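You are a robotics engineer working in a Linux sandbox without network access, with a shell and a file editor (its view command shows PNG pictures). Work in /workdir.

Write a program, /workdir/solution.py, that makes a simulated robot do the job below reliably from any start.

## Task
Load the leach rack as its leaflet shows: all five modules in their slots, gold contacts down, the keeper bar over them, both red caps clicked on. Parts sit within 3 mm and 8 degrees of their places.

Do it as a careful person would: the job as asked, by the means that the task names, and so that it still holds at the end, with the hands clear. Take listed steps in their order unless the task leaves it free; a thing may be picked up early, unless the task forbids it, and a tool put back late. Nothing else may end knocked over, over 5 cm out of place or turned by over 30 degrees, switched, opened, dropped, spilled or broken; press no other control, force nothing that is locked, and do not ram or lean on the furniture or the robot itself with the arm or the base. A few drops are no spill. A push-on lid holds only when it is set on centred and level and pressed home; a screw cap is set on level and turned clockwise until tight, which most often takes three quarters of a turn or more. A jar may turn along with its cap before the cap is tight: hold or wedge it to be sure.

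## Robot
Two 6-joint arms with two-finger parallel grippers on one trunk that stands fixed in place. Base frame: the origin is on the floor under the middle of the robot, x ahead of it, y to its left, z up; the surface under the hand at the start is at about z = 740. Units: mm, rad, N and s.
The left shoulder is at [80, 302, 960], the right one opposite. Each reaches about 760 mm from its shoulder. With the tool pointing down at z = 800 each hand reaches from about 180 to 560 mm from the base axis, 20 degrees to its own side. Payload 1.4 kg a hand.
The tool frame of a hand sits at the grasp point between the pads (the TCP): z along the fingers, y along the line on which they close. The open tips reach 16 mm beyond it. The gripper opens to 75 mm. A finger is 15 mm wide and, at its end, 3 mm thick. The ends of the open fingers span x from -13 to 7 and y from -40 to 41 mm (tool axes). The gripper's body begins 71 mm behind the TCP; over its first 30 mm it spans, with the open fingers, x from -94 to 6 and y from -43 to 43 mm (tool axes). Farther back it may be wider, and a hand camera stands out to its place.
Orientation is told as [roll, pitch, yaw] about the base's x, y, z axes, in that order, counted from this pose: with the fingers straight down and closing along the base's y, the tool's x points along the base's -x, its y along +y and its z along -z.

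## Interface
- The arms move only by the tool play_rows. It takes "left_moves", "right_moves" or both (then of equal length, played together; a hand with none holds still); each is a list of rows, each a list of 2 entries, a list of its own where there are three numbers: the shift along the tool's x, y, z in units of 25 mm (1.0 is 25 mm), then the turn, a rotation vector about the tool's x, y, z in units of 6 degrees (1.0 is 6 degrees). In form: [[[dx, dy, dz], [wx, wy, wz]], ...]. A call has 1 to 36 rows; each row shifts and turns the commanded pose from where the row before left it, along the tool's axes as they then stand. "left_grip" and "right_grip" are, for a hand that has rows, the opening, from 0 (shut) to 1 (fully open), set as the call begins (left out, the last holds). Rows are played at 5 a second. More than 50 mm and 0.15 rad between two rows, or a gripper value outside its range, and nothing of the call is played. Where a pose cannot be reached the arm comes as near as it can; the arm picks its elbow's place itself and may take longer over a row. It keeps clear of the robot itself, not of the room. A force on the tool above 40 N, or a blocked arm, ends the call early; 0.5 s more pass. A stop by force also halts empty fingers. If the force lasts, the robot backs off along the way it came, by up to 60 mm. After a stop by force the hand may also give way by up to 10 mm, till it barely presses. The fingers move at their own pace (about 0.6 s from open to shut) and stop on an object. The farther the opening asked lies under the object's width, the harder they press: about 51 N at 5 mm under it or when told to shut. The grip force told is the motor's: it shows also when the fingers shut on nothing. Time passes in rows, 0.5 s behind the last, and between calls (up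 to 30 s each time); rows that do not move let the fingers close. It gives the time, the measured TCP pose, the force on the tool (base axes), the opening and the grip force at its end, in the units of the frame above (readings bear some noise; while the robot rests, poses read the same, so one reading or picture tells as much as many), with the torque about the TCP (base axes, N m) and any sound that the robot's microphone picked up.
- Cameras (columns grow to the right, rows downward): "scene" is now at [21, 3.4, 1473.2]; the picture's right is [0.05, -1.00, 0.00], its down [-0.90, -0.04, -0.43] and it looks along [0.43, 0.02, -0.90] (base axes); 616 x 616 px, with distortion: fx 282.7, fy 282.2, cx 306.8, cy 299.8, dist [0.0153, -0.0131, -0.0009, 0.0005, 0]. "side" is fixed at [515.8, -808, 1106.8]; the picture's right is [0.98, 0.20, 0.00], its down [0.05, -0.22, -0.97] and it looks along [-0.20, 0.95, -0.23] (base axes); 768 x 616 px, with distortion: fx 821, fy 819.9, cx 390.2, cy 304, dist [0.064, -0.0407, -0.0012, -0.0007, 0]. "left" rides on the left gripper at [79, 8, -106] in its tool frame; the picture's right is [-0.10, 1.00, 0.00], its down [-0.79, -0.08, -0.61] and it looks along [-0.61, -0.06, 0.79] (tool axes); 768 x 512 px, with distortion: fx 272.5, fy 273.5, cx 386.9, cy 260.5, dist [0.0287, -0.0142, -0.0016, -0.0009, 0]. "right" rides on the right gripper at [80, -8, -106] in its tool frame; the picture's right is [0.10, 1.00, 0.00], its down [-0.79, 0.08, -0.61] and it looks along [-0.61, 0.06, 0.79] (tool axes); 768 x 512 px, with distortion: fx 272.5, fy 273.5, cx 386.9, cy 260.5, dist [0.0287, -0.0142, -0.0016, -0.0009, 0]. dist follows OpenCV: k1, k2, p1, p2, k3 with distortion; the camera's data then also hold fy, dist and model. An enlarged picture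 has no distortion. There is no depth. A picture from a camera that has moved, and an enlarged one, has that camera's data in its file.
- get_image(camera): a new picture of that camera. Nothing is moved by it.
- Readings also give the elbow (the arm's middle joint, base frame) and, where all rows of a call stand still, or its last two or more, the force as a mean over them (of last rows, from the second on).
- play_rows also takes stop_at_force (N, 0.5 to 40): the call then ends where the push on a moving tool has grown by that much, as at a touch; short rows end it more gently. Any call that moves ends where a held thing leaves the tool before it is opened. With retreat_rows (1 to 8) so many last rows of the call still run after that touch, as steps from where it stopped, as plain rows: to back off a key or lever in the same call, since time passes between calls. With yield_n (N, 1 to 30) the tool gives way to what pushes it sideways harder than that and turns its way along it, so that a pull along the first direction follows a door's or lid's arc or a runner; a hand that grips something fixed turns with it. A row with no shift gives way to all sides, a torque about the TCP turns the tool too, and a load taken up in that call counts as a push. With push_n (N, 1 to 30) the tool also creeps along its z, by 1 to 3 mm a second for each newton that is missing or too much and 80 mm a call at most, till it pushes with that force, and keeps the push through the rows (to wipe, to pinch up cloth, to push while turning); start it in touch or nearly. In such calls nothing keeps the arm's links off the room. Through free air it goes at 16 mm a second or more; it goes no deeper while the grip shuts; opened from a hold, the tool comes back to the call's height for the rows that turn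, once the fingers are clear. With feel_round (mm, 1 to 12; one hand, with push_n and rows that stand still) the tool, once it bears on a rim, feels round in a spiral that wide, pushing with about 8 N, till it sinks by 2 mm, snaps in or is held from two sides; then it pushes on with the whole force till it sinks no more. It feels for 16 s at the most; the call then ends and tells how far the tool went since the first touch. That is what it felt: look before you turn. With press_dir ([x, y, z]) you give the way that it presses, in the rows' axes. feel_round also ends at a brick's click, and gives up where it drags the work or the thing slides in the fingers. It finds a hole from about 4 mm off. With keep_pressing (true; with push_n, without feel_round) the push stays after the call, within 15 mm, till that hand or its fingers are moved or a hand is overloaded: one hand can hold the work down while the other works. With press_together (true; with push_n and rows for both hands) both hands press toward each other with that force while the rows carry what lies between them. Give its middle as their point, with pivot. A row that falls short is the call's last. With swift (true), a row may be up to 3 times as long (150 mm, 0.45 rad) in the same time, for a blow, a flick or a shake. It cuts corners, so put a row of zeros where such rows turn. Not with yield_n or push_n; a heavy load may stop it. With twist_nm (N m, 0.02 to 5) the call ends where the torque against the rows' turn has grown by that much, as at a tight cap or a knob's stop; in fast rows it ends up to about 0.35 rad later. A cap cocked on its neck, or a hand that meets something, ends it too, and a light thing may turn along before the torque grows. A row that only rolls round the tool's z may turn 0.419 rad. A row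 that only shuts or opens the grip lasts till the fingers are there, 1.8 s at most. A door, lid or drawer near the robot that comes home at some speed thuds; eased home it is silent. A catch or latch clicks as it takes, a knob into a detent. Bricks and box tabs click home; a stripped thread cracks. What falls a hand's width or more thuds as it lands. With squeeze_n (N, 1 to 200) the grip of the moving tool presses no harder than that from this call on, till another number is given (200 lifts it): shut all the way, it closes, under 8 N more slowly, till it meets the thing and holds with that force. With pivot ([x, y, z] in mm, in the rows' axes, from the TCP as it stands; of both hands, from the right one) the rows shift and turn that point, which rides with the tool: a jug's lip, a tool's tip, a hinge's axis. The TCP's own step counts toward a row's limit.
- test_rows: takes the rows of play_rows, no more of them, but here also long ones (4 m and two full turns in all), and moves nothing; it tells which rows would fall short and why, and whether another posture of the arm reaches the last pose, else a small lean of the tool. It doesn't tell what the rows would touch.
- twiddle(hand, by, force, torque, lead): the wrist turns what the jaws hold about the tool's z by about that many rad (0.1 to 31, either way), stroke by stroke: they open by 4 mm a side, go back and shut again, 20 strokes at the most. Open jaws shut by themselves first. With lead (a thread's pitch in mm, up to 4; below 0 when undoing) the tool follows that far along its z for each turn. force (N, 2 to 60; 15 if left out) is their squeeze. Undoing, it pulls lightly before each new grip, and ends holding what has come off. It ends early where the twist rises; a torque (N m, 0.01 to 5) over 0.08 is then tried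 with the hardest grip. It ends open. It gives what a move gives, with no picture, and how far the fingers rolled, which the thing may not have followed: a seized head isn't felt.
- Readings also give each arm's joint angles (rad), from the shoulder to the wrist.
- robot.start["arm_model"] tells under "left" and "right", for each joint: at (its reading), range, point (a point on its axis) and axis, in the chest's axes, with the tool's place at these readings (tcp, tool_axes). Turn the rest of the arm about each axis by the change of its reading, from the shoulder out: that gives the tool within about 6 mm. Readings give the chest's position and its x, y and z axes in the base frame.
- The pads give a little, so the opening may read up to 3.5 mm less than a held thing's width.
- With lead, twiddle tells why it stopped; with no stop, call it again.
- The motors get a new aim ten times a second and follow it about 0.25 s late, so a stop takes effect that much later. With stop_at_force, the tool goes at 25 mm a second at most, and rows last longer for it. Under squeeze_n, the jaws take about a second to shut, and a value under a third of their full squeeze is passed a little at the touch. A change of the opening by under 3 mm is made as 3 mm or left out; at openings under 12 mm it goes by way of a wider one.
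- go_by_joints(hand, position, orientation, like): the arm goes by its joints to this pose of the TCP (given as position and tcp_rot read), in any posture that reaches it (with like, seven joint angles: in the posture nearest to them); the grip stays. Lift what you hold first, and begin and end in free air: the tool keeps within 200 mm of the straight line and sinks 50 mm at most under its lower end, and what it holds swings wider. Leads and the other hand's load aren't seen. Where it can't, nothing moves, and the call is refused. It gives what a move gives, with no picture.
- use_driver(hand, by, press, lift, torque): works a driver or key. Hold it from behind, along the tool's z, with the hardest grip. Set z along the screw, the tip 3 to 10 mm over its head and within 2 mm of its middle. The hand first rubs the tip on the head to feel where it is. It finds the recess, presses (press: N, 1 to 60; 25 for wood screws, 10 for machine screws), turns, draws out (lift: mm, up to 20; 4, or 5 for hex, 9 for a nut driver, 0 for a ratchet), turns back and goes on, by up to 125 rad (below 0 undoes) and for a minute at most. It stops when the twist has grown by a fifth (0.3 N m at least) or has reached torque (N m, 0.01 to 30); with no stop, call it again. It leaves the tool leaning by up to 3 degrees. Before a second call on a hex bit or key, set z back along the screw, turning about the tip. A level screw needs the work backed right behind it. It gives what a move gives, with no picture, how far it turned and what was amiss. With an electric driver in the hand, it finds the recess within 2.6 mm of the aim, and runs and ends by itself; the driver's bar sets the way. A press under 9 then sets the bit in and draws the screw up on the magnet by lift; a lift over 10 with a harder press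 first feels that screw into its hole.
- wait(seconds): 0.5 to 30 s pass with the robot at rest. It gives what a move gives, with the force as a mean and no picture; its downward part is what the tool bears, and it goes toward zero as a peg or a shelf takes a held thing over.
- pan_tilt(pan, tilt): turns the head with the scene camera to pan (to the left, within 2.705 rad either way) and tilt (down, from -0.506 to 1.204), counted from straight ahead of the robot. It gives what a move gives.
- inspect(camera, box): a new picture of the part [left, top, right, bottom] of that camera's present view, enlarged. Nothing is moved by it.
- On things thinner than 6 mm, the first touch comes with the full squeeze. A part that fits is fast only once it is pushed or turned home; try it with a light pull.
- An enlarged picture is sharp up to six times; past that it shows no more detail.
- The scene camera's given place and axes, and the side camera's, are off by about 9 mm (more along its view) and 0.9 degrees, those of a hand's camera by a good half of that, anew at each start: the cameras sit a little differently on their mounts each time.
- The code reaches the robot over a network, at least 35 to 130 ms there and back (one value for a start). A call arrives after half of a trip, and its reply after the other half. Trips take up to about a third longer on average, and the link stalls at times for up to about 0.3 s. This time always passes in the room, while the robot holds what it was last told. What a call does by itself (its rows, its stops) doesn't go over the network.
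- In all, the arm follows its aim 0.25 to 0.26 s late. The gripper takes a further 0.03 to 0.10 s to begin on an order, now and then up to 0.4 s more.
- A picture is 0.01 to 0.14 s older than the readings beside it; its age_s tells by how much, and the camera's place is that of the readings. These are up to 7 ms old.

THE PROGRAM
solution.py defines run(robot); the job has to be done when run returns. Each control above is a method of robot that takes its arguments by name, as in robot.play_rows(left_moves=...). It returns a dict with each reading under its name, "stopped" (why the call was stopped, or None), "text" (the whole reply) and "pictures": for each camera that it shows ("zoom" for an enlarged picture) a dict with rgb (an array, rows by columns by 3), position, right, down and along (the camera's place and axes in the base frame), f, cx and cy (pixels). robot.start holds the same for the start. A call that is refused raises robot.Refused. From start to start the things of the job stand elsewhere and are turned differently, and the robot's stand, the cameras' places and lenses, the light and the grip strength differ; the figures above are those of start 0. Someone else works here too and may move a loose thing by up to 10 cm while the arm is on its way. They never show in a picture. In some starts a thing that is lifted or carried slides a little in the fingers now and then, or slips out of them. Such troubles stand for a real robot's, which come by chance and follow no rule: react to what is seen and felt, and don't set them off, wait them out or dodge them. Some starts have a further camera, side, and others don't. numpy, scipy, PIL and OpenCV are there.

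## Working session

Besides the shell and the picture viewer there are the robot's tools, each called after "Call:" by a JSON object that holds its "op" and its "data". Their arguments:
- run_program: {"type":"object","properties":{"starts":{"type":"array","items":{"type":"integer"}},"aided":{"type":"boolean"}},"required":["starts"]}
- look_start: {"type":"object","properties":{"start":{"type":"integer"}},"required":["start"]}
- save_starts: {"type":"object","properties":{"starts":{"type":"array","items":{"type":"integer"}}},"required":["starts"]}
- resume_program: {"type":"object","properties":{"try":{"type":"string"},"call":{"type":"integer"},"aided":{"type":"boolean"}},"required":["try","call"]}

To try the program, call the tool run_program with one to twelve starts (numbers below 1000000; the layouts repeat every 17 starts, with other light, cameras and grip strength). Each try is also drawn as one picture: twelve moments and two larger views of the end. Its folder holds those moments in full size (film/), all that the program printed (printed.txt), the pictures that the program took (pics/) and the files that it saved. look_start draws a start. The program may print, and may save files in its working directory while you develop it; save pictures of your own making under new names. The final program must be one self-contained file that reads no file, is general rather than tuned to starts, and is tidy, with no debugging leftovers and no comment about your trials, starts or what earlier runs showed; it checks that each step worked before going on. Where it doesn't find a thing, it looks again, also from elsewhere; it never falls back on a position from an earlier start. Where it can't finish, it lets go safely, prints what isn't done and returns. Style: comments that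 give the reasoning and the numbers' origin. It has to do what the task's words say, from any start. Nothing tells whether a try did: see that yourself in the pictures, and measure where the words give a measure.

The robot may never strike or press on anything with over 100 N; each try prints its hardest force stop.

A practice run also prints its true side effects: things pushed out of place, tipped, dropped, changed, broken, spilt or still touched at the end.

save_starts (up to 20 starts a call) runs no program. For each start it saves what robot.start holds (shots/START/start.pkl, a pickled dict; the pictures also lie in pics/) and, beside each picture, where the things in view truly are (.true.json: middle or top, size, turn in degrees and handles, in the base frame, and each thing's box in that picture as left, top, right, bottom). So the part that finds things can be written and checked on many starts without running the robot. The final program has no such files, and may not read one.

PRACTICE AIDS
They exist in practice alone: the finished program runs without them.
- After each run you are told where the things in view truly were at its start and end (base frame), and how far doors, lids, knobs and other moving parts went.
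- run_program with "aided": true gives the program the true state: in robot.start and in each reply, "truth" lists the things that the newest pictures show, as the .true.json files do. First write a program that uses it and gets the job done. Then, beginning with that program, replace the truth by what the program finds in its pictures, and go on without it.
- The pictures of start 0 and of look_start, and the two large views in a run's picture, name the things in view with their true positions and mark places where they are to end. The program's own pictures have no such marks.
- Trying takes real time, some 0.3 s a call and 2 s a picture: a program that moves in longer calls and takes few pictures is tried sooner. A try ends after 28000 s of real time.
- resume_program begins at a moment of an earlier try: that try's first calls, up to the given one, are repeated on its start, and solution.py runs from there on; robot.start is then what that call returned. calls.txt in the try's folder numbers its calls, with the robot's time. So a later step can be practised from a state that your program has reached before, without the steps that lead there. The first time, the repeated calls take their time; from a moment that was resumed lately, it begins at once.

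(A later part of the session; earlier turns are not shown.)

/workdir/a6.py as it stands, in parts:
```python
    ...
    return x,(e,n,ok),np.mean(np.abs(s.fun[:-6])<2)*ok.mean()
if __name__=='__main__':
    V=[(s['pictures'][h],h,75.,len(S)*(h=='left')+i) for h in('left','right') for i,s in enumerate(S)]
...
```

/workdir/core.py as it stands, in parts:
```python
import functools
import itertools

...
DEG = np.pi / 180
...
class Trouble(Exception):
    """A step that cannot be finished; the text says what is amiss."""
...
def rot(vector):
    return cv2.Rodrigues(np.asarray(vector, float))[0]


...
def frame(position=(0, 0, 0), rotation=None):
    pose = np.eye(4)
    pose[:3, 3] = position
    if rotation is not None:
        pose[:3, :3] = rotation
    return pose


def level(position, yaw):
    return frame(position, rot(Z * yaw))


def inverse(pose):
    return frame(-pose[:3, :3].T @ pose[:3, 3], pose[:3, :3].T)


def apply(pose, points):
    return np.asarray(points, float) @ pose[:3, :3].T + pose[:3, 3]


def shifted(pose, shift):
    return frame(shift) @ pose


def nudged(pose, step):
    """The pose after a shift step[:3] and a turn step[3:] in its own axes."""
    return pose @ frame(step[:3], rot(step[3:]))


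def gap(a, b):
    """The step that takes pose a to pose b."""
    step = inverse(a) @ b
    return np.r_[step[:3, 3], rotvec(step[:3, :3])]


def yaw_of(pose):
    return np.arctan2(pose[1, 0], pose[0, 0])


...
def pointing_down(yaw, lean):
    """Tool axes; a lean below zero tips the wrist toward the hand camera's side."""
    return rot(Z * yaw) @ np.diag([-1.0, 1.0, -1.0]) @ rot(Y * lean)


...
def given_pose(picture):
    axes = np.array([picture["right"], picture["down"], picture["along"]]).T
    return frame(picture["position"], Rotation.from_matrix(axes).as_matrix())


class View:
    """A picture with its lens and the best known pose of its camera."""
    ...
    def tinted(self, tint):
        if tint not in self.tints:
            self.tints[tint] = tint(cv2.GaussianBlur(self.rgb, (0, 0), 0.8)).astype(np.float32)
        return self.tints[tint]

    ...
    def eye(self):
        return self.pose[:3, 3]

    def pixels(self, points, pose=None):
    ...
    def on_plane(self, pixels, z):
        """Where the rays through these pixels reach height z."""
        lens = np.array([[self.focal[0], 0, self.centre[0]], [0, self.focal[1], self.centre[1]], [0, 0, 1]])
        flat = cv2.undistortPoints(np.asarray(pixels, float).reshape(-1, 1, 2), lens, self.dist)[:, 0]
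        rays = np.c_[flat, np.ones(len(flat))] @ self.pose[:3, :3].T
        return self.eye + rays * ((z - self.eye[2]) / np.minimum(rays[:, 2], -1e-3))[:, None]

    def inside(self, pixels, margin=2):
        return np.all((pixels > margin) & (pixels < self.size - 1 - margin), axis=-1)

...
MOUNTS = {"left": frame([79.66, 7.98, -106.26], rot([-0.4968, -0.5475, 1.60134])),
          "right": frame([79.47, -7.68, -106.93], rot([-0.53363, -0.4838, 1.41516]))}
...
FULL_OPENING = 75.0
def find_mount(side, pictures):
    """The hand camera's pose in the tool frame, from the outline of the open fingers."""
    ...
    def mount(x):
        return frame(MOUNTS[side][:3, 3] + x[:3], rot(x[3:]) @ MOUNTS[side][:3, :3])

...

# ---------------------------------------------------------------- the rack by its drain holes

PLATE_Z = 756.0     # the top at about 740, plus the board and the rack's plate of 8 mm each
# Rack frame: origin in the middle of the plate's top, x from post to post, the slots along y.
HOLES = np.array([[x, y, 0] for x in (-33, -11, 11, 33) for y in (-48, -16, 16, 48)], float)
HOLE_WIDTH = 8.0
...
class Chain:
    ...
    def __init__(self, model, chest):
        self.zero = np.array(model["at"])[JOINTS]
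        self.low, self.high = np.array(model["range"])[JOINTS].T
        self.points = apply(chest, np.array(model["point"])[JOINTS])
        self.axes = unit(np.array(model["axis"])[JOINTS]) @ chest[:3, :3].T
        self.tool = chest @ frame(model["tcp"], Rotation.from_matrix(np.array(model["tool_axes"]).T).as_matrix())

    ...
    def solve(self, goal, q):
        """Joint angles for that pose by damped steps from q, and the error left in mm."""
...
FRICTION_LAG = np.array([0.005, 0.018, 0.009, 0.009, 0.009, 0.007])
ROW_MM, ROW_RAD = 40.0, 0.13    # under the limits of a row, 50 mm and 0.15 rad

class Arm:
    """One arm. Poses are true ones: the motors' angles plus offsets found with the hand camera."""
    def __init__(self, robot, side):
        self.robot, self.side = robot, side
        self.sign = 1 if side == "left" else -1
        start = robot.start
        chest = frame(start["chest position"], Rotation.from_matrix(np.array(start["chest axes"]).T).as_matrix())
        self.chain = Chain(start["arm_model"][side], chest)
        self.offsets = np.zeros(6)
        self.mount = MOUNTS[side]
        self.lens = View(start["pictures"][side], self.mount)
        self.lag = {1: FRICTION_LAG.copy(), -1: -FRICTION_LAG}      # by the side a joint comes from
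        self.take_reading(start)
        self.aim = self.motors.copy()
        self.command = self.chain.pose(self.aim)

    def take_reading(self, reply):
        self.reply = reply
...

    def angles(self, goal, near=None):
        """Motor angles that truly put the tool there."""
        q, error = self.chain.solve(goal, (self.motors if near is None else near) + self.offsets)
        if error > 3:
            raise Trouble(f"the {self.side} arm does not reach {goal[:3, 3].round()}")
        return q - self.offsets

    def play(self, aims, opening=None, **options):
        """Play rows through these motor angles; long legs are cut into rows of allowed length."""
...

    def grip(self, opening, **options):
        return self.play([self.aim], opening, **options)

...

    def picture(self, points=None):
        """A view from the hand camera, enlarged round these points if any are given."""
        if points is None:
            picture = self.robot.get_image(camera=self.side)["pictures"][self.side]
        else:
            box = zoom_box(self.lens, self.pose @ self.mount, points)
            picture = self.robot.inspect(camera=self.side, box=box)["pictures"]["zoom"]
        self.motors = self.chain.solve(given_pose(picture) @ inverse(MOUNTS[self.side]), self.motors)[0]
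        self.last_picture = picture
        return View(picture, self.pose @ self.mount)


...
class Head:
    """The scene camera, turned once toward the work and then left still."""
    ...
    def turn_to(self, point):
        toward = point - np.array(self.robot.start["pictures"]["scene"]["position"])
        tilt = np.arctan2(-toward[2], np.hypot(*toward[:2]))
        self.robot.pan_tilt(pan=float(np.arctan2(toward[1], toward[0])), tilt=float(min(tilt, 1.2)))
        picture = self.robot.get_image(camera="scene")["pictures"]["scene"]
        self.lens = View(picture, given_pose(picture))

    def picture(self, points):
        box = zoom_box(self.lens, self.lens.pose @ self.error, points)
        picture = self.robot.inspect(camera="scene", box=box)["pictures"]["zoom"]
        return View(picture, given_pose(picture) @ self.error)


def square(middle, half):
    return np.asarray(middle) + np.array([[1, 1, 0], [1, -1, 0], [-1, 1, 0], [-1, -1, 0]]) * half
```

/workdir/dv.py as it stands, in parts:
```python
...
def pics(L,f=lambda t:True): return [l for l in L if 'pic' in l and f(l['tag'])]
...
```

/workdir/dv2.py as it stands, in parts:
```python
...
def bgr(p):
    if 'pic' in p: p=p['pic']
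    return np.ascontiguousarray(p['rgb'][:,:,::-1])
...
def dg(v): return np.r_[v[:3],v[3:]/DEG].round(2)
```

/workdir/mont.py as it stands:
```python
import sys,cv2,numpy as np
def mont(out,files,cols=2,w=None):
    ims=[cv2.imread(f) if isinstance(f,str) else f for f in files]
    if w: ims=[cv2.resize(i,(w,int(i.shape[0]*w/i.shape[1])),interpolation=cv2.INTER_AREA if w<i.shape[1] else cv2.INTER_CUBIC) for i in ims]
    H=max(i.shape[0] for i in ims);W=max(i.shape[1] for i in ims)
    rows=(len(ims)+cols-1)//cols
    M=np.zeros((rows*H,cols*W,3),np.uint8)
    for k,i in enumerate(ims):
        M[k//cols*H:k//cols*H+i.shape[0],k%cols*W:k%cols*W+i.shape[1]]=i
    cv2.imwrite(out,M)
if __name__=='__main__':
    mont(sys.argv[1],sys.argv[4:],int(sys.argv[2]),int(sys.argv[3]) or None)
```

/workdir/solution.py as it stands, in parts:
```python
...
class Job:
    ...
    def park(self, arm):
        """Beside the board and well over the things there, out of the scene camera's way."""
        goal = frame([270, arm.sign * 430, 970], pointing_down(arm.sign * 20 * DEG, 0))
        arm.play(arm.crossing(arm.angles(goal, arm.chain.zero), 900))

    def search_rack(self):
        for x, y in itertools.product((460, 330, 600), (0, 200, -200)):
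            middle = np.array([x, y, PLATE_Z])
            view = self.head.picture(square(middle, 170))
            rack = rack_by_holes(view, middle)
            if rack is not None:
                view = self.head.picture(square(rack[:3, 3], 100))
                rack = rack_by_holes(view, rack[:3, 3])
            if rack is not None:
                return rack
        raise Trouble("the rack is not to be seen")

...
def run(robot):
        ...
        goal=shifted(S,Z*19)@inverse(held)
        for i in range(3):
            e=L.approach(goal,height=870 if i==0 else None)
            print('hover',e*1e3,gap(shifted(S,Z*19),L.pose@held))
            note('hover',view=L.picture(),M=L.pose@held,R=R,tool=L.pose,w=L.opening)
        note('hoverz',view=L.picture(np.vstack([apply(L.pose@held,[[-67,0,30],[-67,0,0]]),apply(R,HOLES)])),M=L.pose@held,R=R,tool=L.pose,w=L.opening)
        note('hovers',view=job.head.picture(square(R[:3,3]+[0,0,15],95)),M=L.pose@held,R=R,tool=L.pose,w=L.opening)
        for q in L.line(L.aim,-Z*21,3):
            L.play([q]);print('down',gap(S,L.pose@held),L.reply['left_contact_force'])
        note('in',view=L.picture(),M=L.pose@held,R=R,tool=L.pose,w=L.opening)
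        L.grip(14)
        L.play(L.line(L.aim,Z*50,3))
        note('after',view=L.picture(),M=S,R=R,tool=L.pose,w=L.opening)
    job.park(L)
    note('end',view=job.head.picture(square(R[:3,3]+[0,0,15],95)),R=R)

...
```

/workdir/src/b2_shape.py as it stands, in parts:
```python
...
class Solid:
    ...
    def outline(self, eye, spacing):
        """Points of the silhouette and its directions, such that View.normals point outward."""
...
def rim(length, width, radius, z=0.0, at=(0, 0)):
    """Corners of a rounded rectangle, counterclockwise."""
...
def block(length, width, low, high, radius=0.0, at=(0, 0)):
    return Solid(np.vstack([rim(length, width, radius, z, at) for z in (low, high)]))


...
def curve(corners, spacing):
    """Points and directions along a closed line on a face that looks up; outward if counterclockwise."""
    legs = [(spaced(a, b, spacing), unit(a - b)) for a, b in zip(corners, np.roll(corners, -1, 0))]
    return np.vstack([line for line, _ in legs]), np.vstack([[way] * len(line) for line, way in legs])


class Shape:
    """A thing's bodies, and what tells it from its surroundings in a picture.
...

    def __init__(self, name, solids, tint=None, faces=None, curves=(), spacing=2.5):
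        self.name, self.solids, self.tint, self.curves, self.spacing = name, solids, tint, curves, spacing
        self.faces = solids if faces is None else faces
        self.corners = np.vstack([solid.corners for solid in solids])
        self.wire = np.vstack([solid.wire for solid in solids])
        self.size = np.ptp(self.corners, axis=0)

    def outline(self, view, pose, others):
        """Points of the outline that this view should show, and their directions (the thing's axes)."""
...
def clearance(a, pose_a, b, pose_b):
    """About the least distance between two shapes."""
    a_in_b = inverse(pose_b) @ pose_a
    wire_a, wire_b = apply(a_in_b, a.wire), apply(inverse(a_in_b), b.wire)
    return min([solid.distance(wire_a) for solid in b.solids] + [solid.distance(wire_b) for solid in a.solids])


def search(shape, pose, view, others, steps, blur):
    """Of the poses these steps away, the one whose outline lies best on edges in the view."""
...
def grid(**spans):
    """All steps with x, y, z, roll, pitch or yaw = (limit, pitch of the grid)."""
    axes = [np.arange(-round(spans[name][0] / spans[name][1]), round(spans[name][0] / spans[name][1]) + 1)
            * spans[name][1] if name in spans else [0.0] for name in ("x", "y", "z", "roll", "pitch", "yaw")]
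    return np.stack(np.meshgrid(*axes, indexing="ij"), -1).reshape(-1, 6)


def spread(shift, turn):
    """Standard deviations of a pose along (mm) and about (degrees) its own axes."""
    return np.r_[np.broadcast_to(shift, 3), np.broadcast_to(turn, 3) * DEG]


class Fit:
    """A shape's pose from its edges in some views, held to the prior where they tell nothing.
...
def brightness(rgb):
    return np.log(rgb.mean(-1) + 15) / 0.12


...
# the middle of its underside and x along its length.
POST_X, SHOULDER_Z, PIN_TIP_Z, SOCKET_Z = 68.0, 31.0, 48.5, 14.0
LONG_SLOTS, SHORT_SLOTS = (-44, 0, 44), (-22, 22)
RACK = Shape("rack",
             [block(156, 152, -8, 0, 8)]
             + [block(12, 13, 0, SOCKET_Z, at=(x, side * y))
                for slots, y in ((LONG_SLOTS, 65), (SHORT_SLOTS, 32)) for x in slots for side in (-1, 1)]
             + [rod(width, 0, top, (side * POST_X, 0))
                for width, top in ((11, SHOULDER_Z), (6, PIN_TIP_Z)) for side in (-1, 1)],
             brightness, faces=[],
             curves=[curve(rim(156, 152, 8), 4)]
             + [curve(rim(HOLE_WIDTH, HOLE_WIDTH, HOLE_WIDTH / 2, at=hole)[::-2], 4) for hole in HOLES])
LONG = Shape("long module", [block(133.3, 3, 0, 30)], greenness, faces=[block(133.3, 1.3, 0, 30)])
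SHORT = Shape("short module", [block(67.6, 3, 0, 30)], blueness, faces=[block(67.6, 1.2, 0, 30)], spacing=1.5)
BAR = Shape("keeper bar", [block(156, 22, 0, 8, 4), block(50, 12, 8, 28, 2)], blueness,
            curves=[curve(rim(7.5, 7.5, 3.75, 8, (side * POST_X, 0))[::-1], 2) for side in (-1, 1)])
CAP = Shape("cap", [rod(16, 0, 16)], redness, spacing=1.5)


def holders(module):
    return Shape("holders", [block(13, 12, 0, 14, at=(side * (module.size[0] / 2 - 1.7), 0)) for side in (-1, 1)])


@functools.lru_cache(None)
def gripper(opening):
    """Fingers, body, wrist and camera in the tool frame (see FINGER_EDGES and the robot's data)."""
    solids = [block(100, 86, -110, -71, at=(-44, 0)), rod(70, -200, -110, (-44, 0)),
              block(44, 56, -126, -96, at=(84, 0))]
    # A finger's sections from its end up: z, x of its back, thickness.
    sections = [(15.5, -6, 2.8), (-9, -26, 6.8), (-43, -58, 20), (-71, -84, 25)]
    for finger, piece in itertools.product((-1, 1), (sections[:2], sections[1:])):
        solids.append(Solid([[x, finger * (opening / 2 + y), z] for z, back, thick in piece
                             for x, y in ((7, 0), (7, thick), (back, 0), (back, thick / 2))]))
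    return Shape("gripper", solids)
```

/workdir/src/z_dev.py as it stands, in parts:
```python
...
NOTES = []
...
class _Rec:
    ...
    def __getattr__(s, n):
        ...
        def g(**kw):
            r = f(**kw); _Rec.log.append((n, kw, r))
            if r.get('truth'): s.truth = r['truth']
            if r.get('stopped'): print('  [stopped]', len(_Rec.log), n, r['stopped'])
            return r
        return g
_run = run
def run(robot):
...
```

```bash
cd /workdir && cat > t5.py <<'EOF'
from dv2 import *
import dv
M={'left':[],'right':[]}
D=load(10);last={}
for n,kw,r in D['calls']:
    if n=='play_rows': last=r
    elif kw.get('camera') in M:
        h=kw['camera'];M[h].append(gap(MOUNTS[h],inverse(dv.pose(last,h))@given_pose(list(r['pictures'].values())[0])))
for n,k in ((4,0),(8,0),(8,-1),(8,-2),(8,-3)):
    for l in dv.pics(dv.load(n,k)):
        if l['cam'] in M: M[l['cam']].append(gap(MOUNTS[l['cam']],inverse(l['pose'])@given_pose(l['pic'])))
for h in M: print(h,len(M[h]),dg(np.median(M[h],0)),dg(np.std(M[h],0)))
s=pickle.load(open('shots/0/start.pkl','rb'))
import json
for t in json.load(open('shots/0/pics/000_scene.true.json'))['things'][-2:]: print(t)
EOF
python t5.py
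python - <<'EOF'
s=open('src/b_view.py').read()
s=s[:s.index("# ---------------------------------------------------------------- the rack by its drain holes")].rstrip()+"\n\n"
open('src/b_view.py','w').write(s)
s=open('src/b2_shape.py').read()
s=s.replace("""    return np.log(rgb.mean(-1) + 15) / 0.12
""","""    grey = rgb.mean(-1)
    return grey / (0.08 * np.percentile(grey, 90))


def darkness(rgb):
    return -brightness(rgb)
""")
s=s.replace("""POST_X, SHOULDER_Z""","""PLATE_Z = 756.0     # the top at about 740, plus the board and the rack's plate of 8 mm each
HOLES = [(x, y) for x in (-33, -11, 11, 33) for y in (-48, -16, 16, 48)]
POST_X, SHOULDER_Z""")
s=s.replace("rim(HOLE_WIDTH, HOLE_WIDTH, HOLE_WIDTH / 2, at=hole)","rim(8, 8, 4, at=hole)").replace("((11, SHOULDER_Z)","((12, SHOULDER_Z)")
s=s.replace("block(44, 56, -126, -96, at=(84, 0))]","block(44, 48, -128, -86, at=(82, 0)), block(70, 20, -135, -100, at=(30, 0))]")
s=s.replace('''CAP = Shape(''','''BOARD = Shape("board", [block(270, 540, -8, 0)], darkness, faces=[], curves=[curve(rim(270, 540, 0), 8)])
STAND = Shape("robot's stand", [block(270, 900, 700, 875, at=(35, 0))])
CAP = Shape(''')
open('src/b2_shape.py','w').write(s)

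s=open('src/c_arm.py').read()
a=s.index("    def grip(self, opening");b=s.index("    def picture(self, points=None)")
s=s[:a]+'''    def follow(self, path, opening=None, **options):
        """Go through these motor angles, aiming beyond each by the lag that friction will cause."""
        aims, last = [], self.wanted
        for q in path:
            sides = np.where(np.abs(q - last) > 0.002, np.sign(last - q), self.sides)
            if (sides != self.sides).any():
                self.sides = sides
                aims.append(last - self.lags())
            aims.append(q - self.lags())
            last = q
        self.wanted = last
        if not self.play(aims + aims[-1:], opening, **options):
            raise Trouble(f"the {self.side} arm was stopped: {self.reply['stopped']}")

    def lags(self):
        return np.where(self.sides > 0, self.lag[1], self.lag[-1])

    def grip(self, opening, **options):
        self.play([self.aim], opening, **options)

    def line(self, start, shift, count):
        """Motor angles along a straight shift from the angles start, in count legs."""
        pose, path = self.chain.pose(start + self.offsets), [start + self.offsets]
        for part in np.arange(1, count + 1) / count:
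            path.append(self.chain.solve(shifted(pose, shift * part), path[-1])[0])
        return [q - self.offsets for q in path[1:]]

    def slide(self, shift, step=12.0, **options):
        self.follow(self.line(self.wanted, shift, int(np.linalg.norm(shift) / step) + 1), **options)

    def crossing(self, end, height):
        """Motor angles for the way up to that height, across, and down to the angles end."""
        def raised(q):
            rise = height - self.chain.pose(q + self.offsets)[2, 3]
            return [q] + (self.line(q, Z * rise, int(rise / 20) + 1) if rise > 1 else [])

        up, down = raised(self.wanted), raised(end)
        count = int(np.abs(down[-1] - up[-1]).max() / 0.1) + 2
        across = [raised(q)[-1] for q in np.linspace(up[-1], down[-1], count)[1:-1]]
        return up[1:] + across + down[::-1]

    def approach(self, goal, run_up=30.0, height=None, opening=None):
        """Come down on the goal so that every joint arrives on the move and from a known side."""
        end = self.angles(goal)
        lead = self.line(end, Z * run_up, 1)[0] - end
        # Joints that a plain descent hardly turns get a run of their own, early in the descent.
        extra = np.where(lead < -0.002, -1, 1) * np.maximum(FRICTION_LAG + 0.016 - np.abs(lead), 0)
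        top = end + lead + extra
        height = height or self.chain.pose(top + self.offsets)[2, 3]
        self.follow(self.crossing(top, height)
                    + [end + lead * 2 / 3 + extra / 2, end + lead / 3 + extra / 6, end], opening)
        for side in (1, -1):
            self.lag[side] += np.where(self.sides == side, 0.3 * np.clip(self.motors - end, -0.01, 0.01), 0)

    def press(self, force, steps=3):
        """Aim so far beyond the present pose that the joints' springs push straight down with this force."""
        jacobian = self.chain.jacobian(self.wanted + self.offsets)[1]
        give = -force * jacobian[2] / 1000 / STIFFNESS
        return self.play(np.linspace(self.aim, self.wanted - self.lags() + give, steps + 1)[1:])

'''+s[b:]
s=s.replace("""        self.aim = self.motors.copy()
        self.command = self.chain.pose(self.aim)

    def take_reading""","""        self.wanted, self.aim, self.sides = self.motors, self.motors, np.ones(6)
        self.command = self.chain.pose(self.aim)

    def take_reading""")
s=s.replace("""                self.aim = self.motors.copy()
""","""                self.wanted = self.aim = self.motors
""")
s=s.replace("ROW_MM, ROW_RAD","STIFFNESS = np.array([80, 80, 80, 10, 10, 10.0])    # N m per rad, from the joints' give under a push\nROW_MM, ROW_RAD",1)
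s=s.replace("""        self.points = apply(chest""","""        self.low[2] = 0.2       # keeps the elbow from straightening, where the arm's aim is ill defined
        self.points = apply(chest""")
s=s.replace("""        q, error = self.chain.solve(goal, (self.motors if near is None else near) + self.offsets)
        if error > 3:""","""        q, error = self.chain.solve(goal, self.chain.zero)
        if error > 3:
            q, error = self.chain.solve(goal, self.motors + self.offsets)
        if error > 3:""").replace("def angles(self, goal, near=None)","def angles(self, goal)")
open('src/c_arm.py','w').write(s)
EOF
cat > src/d_job.py <<'EOF'

# ---------------------------------------------------------------- finding things

def blobs(shape, view, z):
    """Level poses at height z for each patch of the shape's tint that has about its length."""
    image = view.tinted(shape.tint)
    scale = view.scale(view.on_plane(view.size / 2, z))[0]
    poses = []
    for threshold, thinnest in shape.patches:
        mask = cv2.morphologyEx((image > threshold).astype(np.uint8), cv2.MORPH_CLOSE, disc(4 * scale))
        mask = cv2.morphologyEx(mask, cv2.MORPH_OPEN, disc(thinnest * scale))
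        for contour in cv2.findContours(mask, cv2.RETR_LIST, cv2.CHAIN_APPROX_NONE)[0]:
            if len(contour) < shape.size[0] * scale:
                continue
            ground = view.on_plane(contour[:, 0], z + shape.corners[:, 2].mean())
            middle, (length, width), angle = cv2.minAreaRect(ground[:, :2].astype(np.float32))
            if width > length:
                length, width, angle = width, length, angle + 90
            # Seen at a slant, a thing's height adds to both its length and its width.
            if 0.7 * shape.size[0] < length < shape.size[0] + 1.3 * shape.size[2] + 6 \
                    and width < shape.size[1] + 1.3 * shape.size[2] + 6:
                if all(np.hypot(*(pose[:2, 3] - middle)) > 3 for pose in poses):
                    poses.append(level([*middle, z], angle * DEG))
    return poses


def disc(width):
    return cv2.getStructuringElement(cv2.MORPH_ELLIPSE, (int(width) | 1,) * 2)


def settle(shape, pose, view, others, span, doubt):
    """Search within span mm of the pose, coarsely and then finely, and fit the best place."""
    start = pose
    while True:
        step = max(span / 8, 0.8)
        turn = step / shape.size[0] * 2
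        turns = {} if shape is CAP else {"yaw": (min(4 * turn, 0.25), min(turn, 0.06))}
        start = search(shape, start, view, others, grid(x=(span, step), y=(span, step), **turns), step)
        if step < 1.6:
            return Fit(shape, pose, doubt, [view], others, start)
        span = 2.5 * step


# ---------------------------------------------------------------- the job

class Part:
    """A loose part, or one in its seat (the seat is a pose in the rack's frame)."""

    def __init__(self, shape, pose):
        self.shape, self.pose = shape, pose


SEATS = ([(LONG, level([x, 0, 0], 90 * DEG)) for x in LONG_SLOTS]
         + [(SHORT, level([x, 0, 0], 90 * DEG)) for x in SHORT_SLOTS]
         + [(BAR, level([0, 0, SHOULDER_Z], 0))]
         + [(CAP, level([side * POST_X, 0, SHOULDER_Z + 8], 0)) for side in (1, -1)])

# How each part is handled: height of the fingertips over its underside, the width gripped, the
# opening to take it and to let it go, how far it sinks from first touch, and grips off its middle.
Handling = collections.namedtuple("Handling", "tip width take free sink offsets")
HANDLING = {LONG: Handling(16, 3, 28, 13, SOCKET_Z, (0, 20, 40)),
            SHORT: Handling(16, 3, 28, 13, SOCKET_Z, (0, 12)),
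            BAR: Handling(12, 12, 38, 28, PIN_TIP_Z - SHOULDER_Z, (0, 12)),
            CAP: Handling(3, 16, 36, 28, PIN_TIP_Z - SHOULDER_Z - 8, (0,))}
Plan = collections.namedtuple("Plan", "cost arm pose seat grasp")
TIP = np.array([0.5, 0, 15.5])      # the middle of the fingers' ends in the tool frame


def grasp_of(tip, lean, offset):
    """The tool in a part's frame, its camera toward -x, with the lowest corner of the fingers at height tip."""
    turn = pointing_down(0, lean)
    return frame(np.array([-offset, 0, tip + 6.5 * abs(np.sin(lean))]) - turn @ TIP, turn)


def turned(shape, pose):
    """The poses in which the part looks the same."""
    count = 12 if shape is CAP else 2
    return [pose @ level([0, 0, 0], 2 * np.pi * k / count) for k in range(count)]


class Job:
    def __init__(self, robot):
        self.robot = robot
        self.arms = [Arm(robot, "left"), Arm(robot, "right")]
        self.head = Head(robot)
        self.rack = self.board = None
        self.loose = []         # (shape, pose) of the parts that lie about
        self.seated = []        # (shape, pose in the rack's frame)

    # ------------------------------------------------------------ getting to know the place

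    @property
    def travel_height(self):
        """A module hangs 33 mm under the TCP, and the bar's handle stands 59 mm over the plate."""
        return (PLATE_Z if self.rack is None else self.rack[2, 3]) + 108

    def park(self, arm):
        """Beside the board and well over the things there, out of the scene camera's way."""
        goal = frame([290, arm.sign * 440, 960], pointing_down(arm.sign * 20 * DEG, 0))
        arm.follow(arm.crossing(arm.angles(goal), self.travel_height + 20))

    def search_rack(self):
        for x, y in itertools.product((470, 340, 600), (0, 200, -200)):
            view = self.head.picture(square([x, y, PLATE_Z], 220))
            for pose in blobs(RACK, view, PLATE_Z):
                close = self.head.picture(square(pose[:3, 3], 110))
                fits = [settle(RACK, pose @ level([0, 0, 0], turn), close, [], 10, spread(15, 2))
                        for turn in (0, 90 * DEG)]
                fit = max(fits, key=lambda fit: fit.share[0])
                if fit.share[0] > 0.7:
                    return max(turned(RACK, fit.pose), key=lambda pose: pose[0, 0])
        raise Trouble("the rack is not to be seen")

    def calibrate(self):
        """Find the joints' offsets, the cameras' true poses and the rack's, from looks at the rack."""
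        by_head = self.search_rack()
        self.rack = guess = level(by_head[:3, 3], yaw_of(by_head))
        sights = []

        def adjust():
            def misfit(x):
                rack = level(guess[:3, 3] + x[12:15], yaw_of(guess) + x[15])
                off = [gap(rack, self.arms[i].chain.pose(q + x[6 * i:6 * i + 6]) @ self.arms[i].mount @ seen)
                       for i, q, seen in sights]
                return np.r_[(np.array(off) / spread(0.7, 0.2)).ravel(), x[:12] / 0.03, x[12:] / [15, 15, 15, 0.02]]

            x = least_squares(misfit, np.zeros(16), x_scale="jac").x
            self.arms[0].offsets, self.arms[1].offsets = x[:6], x[6:12]
            self.rack = level(guess[:3, 3] + x[12:15], yaw_of(guess) + x[15])
            self.residual = misfit(x)[:-16].reshape(-1, 6) * spread(0.7, 0.2)

        for index, arm in enumerate(self.arms):
            pictures, before = [], len(sights)
            for yaw, leans, distance in ((0, (-5, -20, -35), 270), (-45, (0, -15, -30, -40), 240),
                                         (-90, (-10, -25, -40), 230), (-75, (-35, -45), 200),
                                         (-20, (-35, -45), 200), (30, (-15, -30, -40), 230)):
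                for lean in leans:
                    turn = pointing_down(arm.sign * yaw * DEG, lean * DEG)
                    # The camera has a free view from its picture's top down to the fingertips,
                    # which lie 33 degrees off the tool's z.
                    spot = arm.mount[:3, 3] + distance * (rot(-Y * 19 * DEG) @ Z)
                    goal = frame(self.rack[:3, 3] - turn @ spot, turn)
                    goal[2, 3] = max(goal[2, 3], self.rack[2, 3] + 90)
                    if self.strain(arm, goal, FULL_OPENING, []) < np.inf:
                        break
                else:
                    continue
                arm.approach(goal, height=self.travel_height + 20, opening=FULL_OPENING)
                view = arm.picture()
                pictures.append(arm.last_picture)
                if len(pictures) == 1:
                    arm.mount = find_mount(arm.side, pictures)
                    view.pose = arm.pose @ arm.mount
                hand = [(gripper(FULL_OPENING), arm.pose)]
                fit = settle(RACK, self.rack, view, hand, 45, spread(20, 5))
                fit = Fit(RACK, fit.pose, spread(20, 5), [view], hand, reaches=(6, 3, 3, 1.5, 0.8, 0.8))
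                if fit.share[0] > 0.6:
                    sights.append((index, arm.motors, inverse(view.pose) @ fit.pose))
                    adjust()
            if len(sights) - before < 2:
                raise Trouble(f"the {arm.side} hand's camera does not make out the rack")
            arm.mount = find_mount(arm.side, pictures)
            adjust()
            self.park(arm)

        def head_misfit(x):
            moved = nudged(self.head.lens.pose, x) @ inverse(self.head.lens.pose) @ by_head
            return np.r_[gap(self.rack, moved) / spread([0.2, 0.2, 0.7], [0.3, 0.3, 0.1]), x / spread(10, 1)]

        self.head.error = nudged(np.eye(4), least_squares(head_misfit, np.zeros(6)).x)
        board = self.rack @ frame([0, 0, -8])
        view = self.head.picture(square(board[:3, 3], 330))
        self.board = settle(BOARD, board, view, [], 80, spread([50, 50, 0.1], [0.01, 0.01, 10])).pose

    def floor(self, point):
        """The height of what a thing at this place would stand on."""
        for shape, pose in ((RACK, self.rack), (BOARD, self.board)):
            if np.all(np.abs(apply(inverse(pose), point)[:2]) < shape.size[:2] / 2):
                return pose[2, 3]
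        return self.board[2, 3] - 8

    def surroundings(self, rack=None, without=None):
        """All that is known to stand about, as (shape, pose)."""
        rack = self.rack if rack is None else rack
        things = [(RACK, rack)] + [(shape, rack @ seat) for shape, seat in self.seated]
        things += [(shape, pose) for shape, pose in self.loose if pose is not without]
        return things + [(HOLDERS[shape], pose) for shape, pose in self.loose if shape in HOLDERS]

    def spot_parts(self, view):
        """Replace what is known of the loose parts in this view by what it shows."""
        fixed = [(RACK, self.rack)] + [(shape, self.rack @ seat) for shape, seat in self.seated]
        self.loose = [(shape, pose) for shape, pose in self.loose
                      if not view.inside(view.pixels(apply(pose, shape.corners)), 8).all()]
        for shape in (BAR, CAP, LONG, SHORT):
            found = []
            for pose in blobs(shape, view, self.board[2, 3]):
                pixel = view.pixels(pose[:3, 3])
                pose[:3, 3] = view.on_plane(pixel, self.floor(pose[:3, 3]))[0]
                others = fixed + ([(HOLDERS[shape], pose)] if shape in HOLDERS else [])
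                fit = settle(shape, pose, view, others, 8, spread([8, 8, 0.7], [0.5, 0.5, 8]))
                if fit.share[0] > 0.55 and view.inside(view.pixels(apply(fit.pose, shape.corners))).all():
                    found.append(fit)
            for fit in sorted(found, key=lambda fit: -fit.share[0]):
                if all(clearance(shape, fit.pose, other, pose) > 0 for other, pose in self.loose + fixed[1:]):
                    self.loose.append((shape, fit.pose))

    def survey(self, wanted):
        """Look over the board, and round it while fewer parts are known than wanted lists."""
        tiles = [(0, y) for y in (-180, 180, 0)] + list(itertools.product((-110, 110), (-90, 90, -270, 270)))
        for number, (x, y) in enumerate(tiles):
            have = [shape for shape, _ in self.loose]
            if number >= 3 and all(have.count(shape) >= wanted.count(shape) for shape in wanted):
                break
            self.spot_parts(self.head.picture(square(apply(self.board, [x, y, 0]), 150)))

    # ------------------------------------------------------------ choosing hand and grip

    def strain(self, arm, goal, opening, things):
        """How hard a tool pose is on reach, joint limits and elbow room; infinite where it won't do."""
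        q, error = arm.chain.solve(shifted(goal, Z * 45), arm.chain.zero)
        margin = np.minimum(q - arm.chain.low, arm.chain.high - q)
        if error > 0.1 or margin[2] < 0.25 or margin.min() < 0.12:
            return np.inf
        hand = gripper(opening)
        room = min([clearance(hand, goal, STAND, np.eye(4)) - 12]
                   + [clearance(hand, goal, shape, pose) for shape, pose in things
                      if np.linalg.norm(pose[:3, 3] - goal[:3, 3]) < 100 + shape.size[:2].max() / 2])
        if room < 1:
            return np.inf
        return (0.5 / margin[2]) ** 2 + (0.15 / np.delete(margin, 2).min()) ** 2 + (3 / room) ** 2

    def plan(self, shape, pose, seat, rack, arms=None):
        """The easiest way to take the part from its pose to its seat, or None."""
        how = HANDLING[shape]
        at_start = self.surroundings(without=pose) + [(BOARD, self.board)]
        at_seat = self.surroundings(rack, without=pose)
        best = None
        for arm, lean, offset in itertools.product(arms or self.arms, (-12, -22, -32, 0, 15, -42), how.offsets):
            cost = ((lean + 12) / 22) ** 2 + (offset / 60) ** 2
            if best and cost > best.cost:
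                continue
            grasp = grasp_of(how.tip, lean * DEG, offset)
            taking, start = min(((self.strain(arm, way @ grasp, how.take, at_start), way)
                                 for way in turned(shape, pose)), key=lambda pair: pair[0])
            if cost + taking < (best.cost if best else np.inf):
                putting, end = min(((self.strain(arm, rack @ way @ grasp, how.free, at_seat), way)
                                    for way in turned(shape, seat)), key=lambda pair: pair[0])
                if cost + taking + putting < (best.cost if best else np.inf):
                    best = Plan(cost + taking + putting, arm, start, end, grasp)
        return best

    # ------------------------------------------------------------ taking and seating a part

    def take(self, shape, plan, others):
        """Grip the part; gives its pose in the tool frame."""
        arm, pose, how = plan.arm, plan.pose, HANDLING[shape]
        for attempt, rise in enumerate((45, 0, 0, 0)):
            arm.approach(shifted(pose @ plan.grasp, Z * rise), 30 if rise else 38,
                         self.travel_height if rise else None, how.take)
            view = arm.picture(np.vstack([square(corner, 12) for corner in apply(pose, shape.corners)]))
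            hidden = others + [(gripper(how.take), arm.pose)]
            if shape in HOLDERS:
                doubt = spread([4, 6, 1], [1, 0.3, 4])
                hidden.append((HOLDERS[shape], pose))
            else:
                doubt = spread(6, 0.5 if shape is CAP else 5)
            fit = settle(shape, pose, view, hidden, 12 if rise else 5, doubt)
            if fit.share[0] < 0.4:
                raise Trouble(f"the {shape.name} is not where it was")
            pose = fit.pose
            off = gap(pose, arm.pose @ inverse(plan.grasp))
            print('   take', rise, off.round(2), fit.share, fit.doubt.round(2))
            if not rise and np.all(np.abs(off[:3]) < [2, 1.5, 1.5]):
                break
        arm.grip(0)
        if not how.width - 4 < arm.opening < how.width + 2:
            raise Trouble(f"the fingers missed the {shape.name}")
        return between_pads(inverse(arm.pose) @ pose)

    def measure(self, arm, shape, held):
        """The rack and the held part as they now are, in this arm's reckoning."""
        hand = (gripper(HANDLING[shape].width), arm.pose)
        part = arm.pose @ held
        near = arm.picture(np.vstack([apply(self.rack, RACK.corners), apply(part, shape.corners)]))
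        far = self.head.picture(square(self.rack[:3, 3] + Z * 20, 95))
        hidden = self.surroundings()[1:] + [hand, (shape, part)]
        by_hand = settle(RACK, self.rack, near, hidden, 6, spread([4, 4, 1.5], [0.5, 0.5, 2]))
        by_head = settle(RACK, self.rack, far, hidden, 6, spread([4, 4, 0.01], [0.01, 0.01, 2]))
        if by_hand.share[0] < 0.4 or by_head.share[0] < 0.4:
            raise Trouble("the rack is not where it was")
        self.rack, rack = by_head.pose, by_hand.pose
        far.pose = rack @ inverse(self.rack) @ far.pose
        hidden = self.surroundings(rack) + [hand]
        # The pads fix the part sideways; in their plane it may have slid or turned.
        steps = grid(x=(10, 1), z=(8, 1), pitch=(8 * DEG, 2 * DEG))
        start = search(shape, part, far if shape in HOLDERS else near, hidden, steps, 1.0)
        fit = Fit(shape, part, spread([4, 0.3, 3], [0.4, 3, 0.4]), [near, far], hidden, start)
        print('   measure', by_hand.share, by_head.share, gap(self.rack, rack).round(2), fit.share, gap(part, fit.pose).round(2), fit.doubt.round(2))
        return rack, inverse(arm.pose) @ fit.pose

    def put(self, shape, plan, held):
        arm, how, rack = plan.arm, HANDLING[shape], self.rack
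        hover = shifted(plan.seat, Z * (how.sink + 4))
        for attempt in range(14):
            arm.approach(rack @ hover @ inverse(held), height=None if attempt else self.travel_height)
            rack, held = self.measure(arm, shape, held)
            ends = np.outer([-1, 1], X) * (0 if shape is CAP else shape.size[0] / 2)
            off = apply(inverse(rack @ hover) @ arm.pose @ held, ends) - ends
            print('  hover', off.ravel().round(2))
            if np.any(np.abs(off) > np.array([0.9, 0.9, 2]) + 0.05 * attempt):
                continue
            arm.slide(-Z * (how.sink + 4 + 2), step=7)
            left = (inverse(rack @ plan.seat) @ arm.pose @ held)[2, 3]
            print('  down', gap(rack @ plan.seat, arm.pose @ held).round(2), arm.reply[arm.side + '_contact_force'])
            if shape is CAP:
                for force in (5, 10, 15, 20, 25, 30, 35):
                    arm.press(force, 2)
                    left = (inverse(rack @ plan.seat) @ arm.pose @ held)[2, 3]
                    print('  press', force, gap(rack @ plan.seat, arm.pose @ held).round(2), arm.reply[arm.side + '_contact_force'], arm.reply['text'].count('click'))
                    if 'click' in arm.reply['text']:
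                        print(arm.reply['text'][-300:])
                        break
                arm.press(0)
            if left < 3 or shape is CAP:
                arm.wanted = arm.motors
                arm.follow([arm.wanted])
                arm.grip(how.free)
                arm.slide(Z * 40)
                return
        raise Trouble(f"the {shape.name} does not go into its place")

    def load(self, shape, seat):
        plans = [(self.plan(shape, pose, seat, self.rack), pose) for kind, pose in self.loose if kind is shape]
        plans = [pair for pair in plans if pair[0]]
        if not plans:
            raise Trouble(f"no {shape.name} within reach")
        plan, pose = min(plans, key=lambda pair: pair[0].cost)
        print(shape.name, plan.arm.side, round(plan.cost, 2), pose[:3, 3].round(), 'lean', round(np.arcsin(plan.grasp[0, 2]) / DEG), plan.grasp[:3, 3].round(1),
              'yaws', round(yaw_of(plan.pose) / DEG), round(yaw_of(plan.seat) / DEG))
        held = self.take(shape, plan, self.surroundings(without=pose))
        self.loose = [pair for pair in self.loose if pair[1] is not pose]
        self.put(shape, plan, held)
        self.seated.append((shape, seat))
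        self.park(plan.arm)
        view = self.head.picture(square(self.rack[:3, 3] + Z * 20, 95))
        self.rack = settle(RACK, self.rack, view, self.surroundings()[1:], 6, spread([4, 4, 0.01], [0.01, 0.01, 2])).pose
        fit = Fit(shape, self.rack @ seat, spread([3, 0.5, 3], [1, 3, 0.5]), [view], self.surroundings()[:len(self.seated)])
        print('  check', gap(self.rack @ seat, fit.pose).round(2), fit.share)


def between_pads(held):
    """The held pose after the pads have laid the part's y axis along their own."""
    across = held[:3, 1] * np.sign(held[1, 1])
    turn = rot(np.cross(across, Y)) @ held[:3, :3]
    middle = apply(held, Z * 15) * [1, 0, 1]
    return frame(middle - turn @ Z * 15, turn)


def run(robot):
    job = Job(robot)
    for arm in job.arms:
        job.park(arm)
    job.head.turn_to(np.array([470, 0, PLATE_Z]))
    job.calibrate()
    print(job.rack[:3, 3], yaw_of(job.rack) / DEG, [a.offsets.round(3) for a in job.arms], gap(job.rack, job.board))
    print(np.c_[job.residual[:, :3], job.residual[:, 3:] / DEG].round(2))
    job.survey([shape for shape, _ in SEATS])
    for shape, pose in job.loose:
        print(shape.name, pose[:3, 3].round(1), round(yaw_of(pose) / DEG, 1))
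    for shape, seat in SEATS:
        job.load(shape, seat)
EOF
python - <<'EOF'
s=open('src/a_base.py').read().replace("import functools\n","import collections\nimport functools\n");open('src/a_base.py','w').write(s)
s=open('src/b2_shape.py').read()
s=s.replace("curves=(), spacing=2.5):\n","curves=(), spacing=2.5, patches=()):\n        self.patches = patches\n")
s=s.replace("for hole in HOLES])","for hole in HOLES],\n             patches=[(8, 20), (10, 20)])")
s=s.replace("faces=[block(133.3, 1.3, 0, 30)])","faces=[block(133.3, 1.3, 0, 30)],\n             patches=[(2, 0), (3.5, 0)])")
s=s.replace("faces=[block(67.6, 1.2, 0, 30)], spacing=1.5)","faces=[block(67.6, 1.2, 0, 30)], spacing=1.5,\n              patches=[(1.2, 0), (2, 0), (3, 0)])")
s=s.replace("[::-1], 2) for side in (-1, 1)])","[::-1], 2) for side in (-1, 1)],\n            patches=[(5, 9), (9, 9)])")
s=s.replace("redness, spacing=1.5)","redness, spacing=1.5, patches=[(2.5, 6)])")
s=s.replace('''

def holders(module):
    return Shape("holders", [block(13, 12, 0, 14, at=(side * (module.size[0] / 2 - 1.7), 0)) for side in (-1, 1)])
''','''HOLDERS = {module: Shape("holders", [block(13, 12, 0, 14, at=(side * (module.size[0] / 2 - 1.7), 0))
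                                     for side in (-1, 1)]) for module in (LONG, SHORT)}
''')
open('src/b2_shape.py','w').write(s)
s=open('src/z_dev.py').read()
s=s.replace("_run = run","""_fit = Fit.__init__
def _logged(self, shape, prior, prior_doubt, views, others=(), start=None, **kw):
    _fit(self, shape, prior, prior_doubt, views, others, start, **kw)
    NOTES.append(dict(tag='fit', call=len(_Rec.log), shape=shape.name, prior=prior, start=start, prior_doubt=prior_doubt, pose=self.pose, share=self.share, doubt=self.doubt,
                      views=[(v.call, v.pose.copy()) for v in views], points=[shape.outline(v, self.pose, others)[0] for v in views]))
Fit.__init__ = _logged
_view = View.__init__
def _v(self, *a): _view(self, *a); self.call = len(_Rec.log)
View.__init__ = _v
np.set_printoptions(legacy='1.25')
_run = run""")
s=s.replace("_Rec.log.append((n, kw, r))","_Rec.log.append((n, kw, dict(r)))")
open('src/z_dev.py','w').write(s)
EOF
cat > mk.sh <<'EOF'
cd /workdir; cat src/a_base.py src/b_view.py src/b2_shape.py src/c_arm.py src/d_job.py > core.py; cat core.py $1 src/z_dev.py > solution.py; python -c "import solution"
EOF
sh mk.sh
cat > t6.py <<'EOF'
from dv2 import *
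import time
D=load(10);N=D['notes']
class R: start=D['start']
j=Job(R);j.rack=[n for n in N if n['tag']=='end'][0]['R'];j.board=j.rack@frame([-30,0,-8]);ims=[]
for n in N[:3]:
    v=View(n['pic'],n['pose']);t=time.time();j.spot_parts(v);print(time.time()-t,[(s.name,p[:3,3].round(1)) for s,p in j.loose],len(blobs(RACK,v,759)))
for s,seat in SEATS:
    t=time.time();p=j.plan(s,[p for k,p in j.loose if k is s][0],seat,j.rack);j.seated.append((s,seat))
    print(s.name,time.time()-t,p and (p.arm.side,p.cost,np.arcsin(p.grasp[0,2])/DEG,p.grasp[:3,3],yaw_of(p.pose)/DEG,yaw_of(p.seat)/DEG))
EOF
python t6.py
```

```text
left 90 [ 0.18  0.51  0.23 -0.02 -0.04 -0.01] [0.37 0.29 0.32 0.06 0.06 0.05]
right 23 [-0.19  0.09  0.15 -0.02 -0.02 -0.03] [0.22 0.55 0.32 0.09 0.05 0.06]
{'name': 'rack kit board', 'centre': [390.0, 70.0, 749.0], 'size': [540.0, 270.0, 18.0], 'yaw': -90.0, 'tilt': 0, 'foot_top_z': [740.0, 759.0], 'box': [191, 253, 391, 341]}
{'name': 'leach rack', 'centre': [420.0, 70.0, 776.0], 'size': [152.0, 156.0, 56.0], 'yaw': -90.0, 'tilt': 0, 'foot_top_z': [748.0, 805.0], 'box': [265, 253, 320, 309]}
0.3046534061431885 [('keeper bar', array([289.3, -67.8, 751.5])), ('cap', array([371.8, -54. , 751.4])), ('short module', array([446.6, -45. , 751.4])), ('short module', array([445.2, -89.8, 751.4]))] 0
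0.19791674613952637 [('keeper bar', array([289.3, -67.8, 751.5])), ('cap', array([371.8, -54. , 751.4])), ('short module', array([445.2, -89.8, 751.4])), ('cap', array([317.5, 147. , 751.4])), ('long module', array([397.4, 219.6, 751.5])), ('short module', array([447. , -45. , 751.4]))] 1
0.24258828163146973 [('keeper bar', array([289.3, -67.8, 751.5])), ('cap', array([371.8, -54. , 751.4])), ('short module', array([445.2, -89.8, 751.4])), ('short module', array([447. , -45. , 751.4])), ('cap', array([317.5, 147.1, 751.4])), ('long module', array([395.7, 309.3, 751.5])), ('long module', array([396.6, 264.5, 751.5])), ('long module', array([397.9, 219.9, 751.5]))] 3
long module 0.41803717613220215 ('left', np.float64(0.6975226863701527), np.float64(12.0), array([-2.734,  0.   , 32.617]), np.float64(1.258114864630794), np.float64(-90.00000000000001))
long module 0.31803131103515625 ('left', np.float64(0.5380154090537874), np.float64(12.0), array([-2.734,  0.   , 32.617]), np.float64(1.258114864630794), np.float64(-90.00000000000001))
long module 0.5744438171386719 ('left', np.float64(0.8557665807995201), np.float64(12.0), array([-2.734,  0.   , 32.617]), np.float64(1.258114864630794), np.float64(-90.00000000000001))
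short module 0.6818628311157227 ('right', np.float64(0.9710204245402663), np.float64(22.0), array([-5.343,  0.   , 32.994]), np.float64(1.0929715442914198), np.float64(90.0))
short module 0.868488073348999 ('left', np.float64(1.551375473326774), np.float64(22.0), array([-17.343,   0.   ,  32.994]), np.float64(1.0929715442914198), np.float64(-90.00000000000001))
keeper bar 0.4342367649078369 ('left', np.float64(0.5502497938348463), np.float64(12.0), array([-2.734,  0.   , 28.617]), np.float64(-96.11802843882751), np.float64(0.0))
cap 3.1441097259521484 ('left', np.float64(2.60870769864522), np.float64(22.0), array([-5.343,  0.   , 19.994]), np.float64(-60.09837373837127), np.float64(-30.00000000000003))
cap 2.6741278171539307 ('left', np.float64(2.4865819819337225), np.float64(12.0), array([-2.734,  0.   , 19.617]), np.float64(-60.09837373837127), np.float64(0.0))
```

```bash
cd /workdir && sed -i 's/Shape("holders", \[block(13, 12, 0, 14,/Shape("holders", [block(13, 12, 0, 11,/' src/b2_shape.py && sh mk.sh && cat > sf.py <<'EOF'
# show fits: python sf.py run start callfrom callto [shape]
from dv2 import *
def pic_at(D,c): return list(D['calls'][c-1][2]['pictures'].values())[0]
def fits(D,a,b,name=None):
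    out={}
    for n in D['notes']:
        if n['tag']=='fit' and a<=n['call']<=b and (name is None or name in n['shape']):
            for (c,P),pts,sh in zip(n['views'],n['points'],n['share']): out.setdefault(c,[]).append((n,P,pts,sh))
    ims=[]
    for c in sorted(out):
        p=pic_at(D,c);im=bgr(p).copy();y=14
        for n,P,pts,sh in out[c]:
            col=(0,255,255) if n['shape'] in('rack','board') else (255,0,255)
            for u in View(p,P).pixels(apply(n['pose'],pts)): cv2.circle(im,tuple((u*16).astype(int)),12,col,-1,cv2.LINE_AA,4)
            cv2.putText(im,'%d %s %.2f'%(c,n['shape'],sh),(3,y),0,.5,(0,0,255),1);y+=15
        ims.append(im)
    return ims
if __name__=='__main__':
    A=sys.argv;D=pickle.load(open(f'runs/{int(A[1]):03d}_start{A[2]}/log.pkl','rb'));ims=fits(D,int(A[3]),int(A[4]),A[5] if len(A)>5 else None)
    print(len(ims));ims=ims[-12:];mont('v/a.png',ims,3 if len(ims)>4 else 2,600 if len(ims)>4 else None)
EOF
```

```text
(no output)
```

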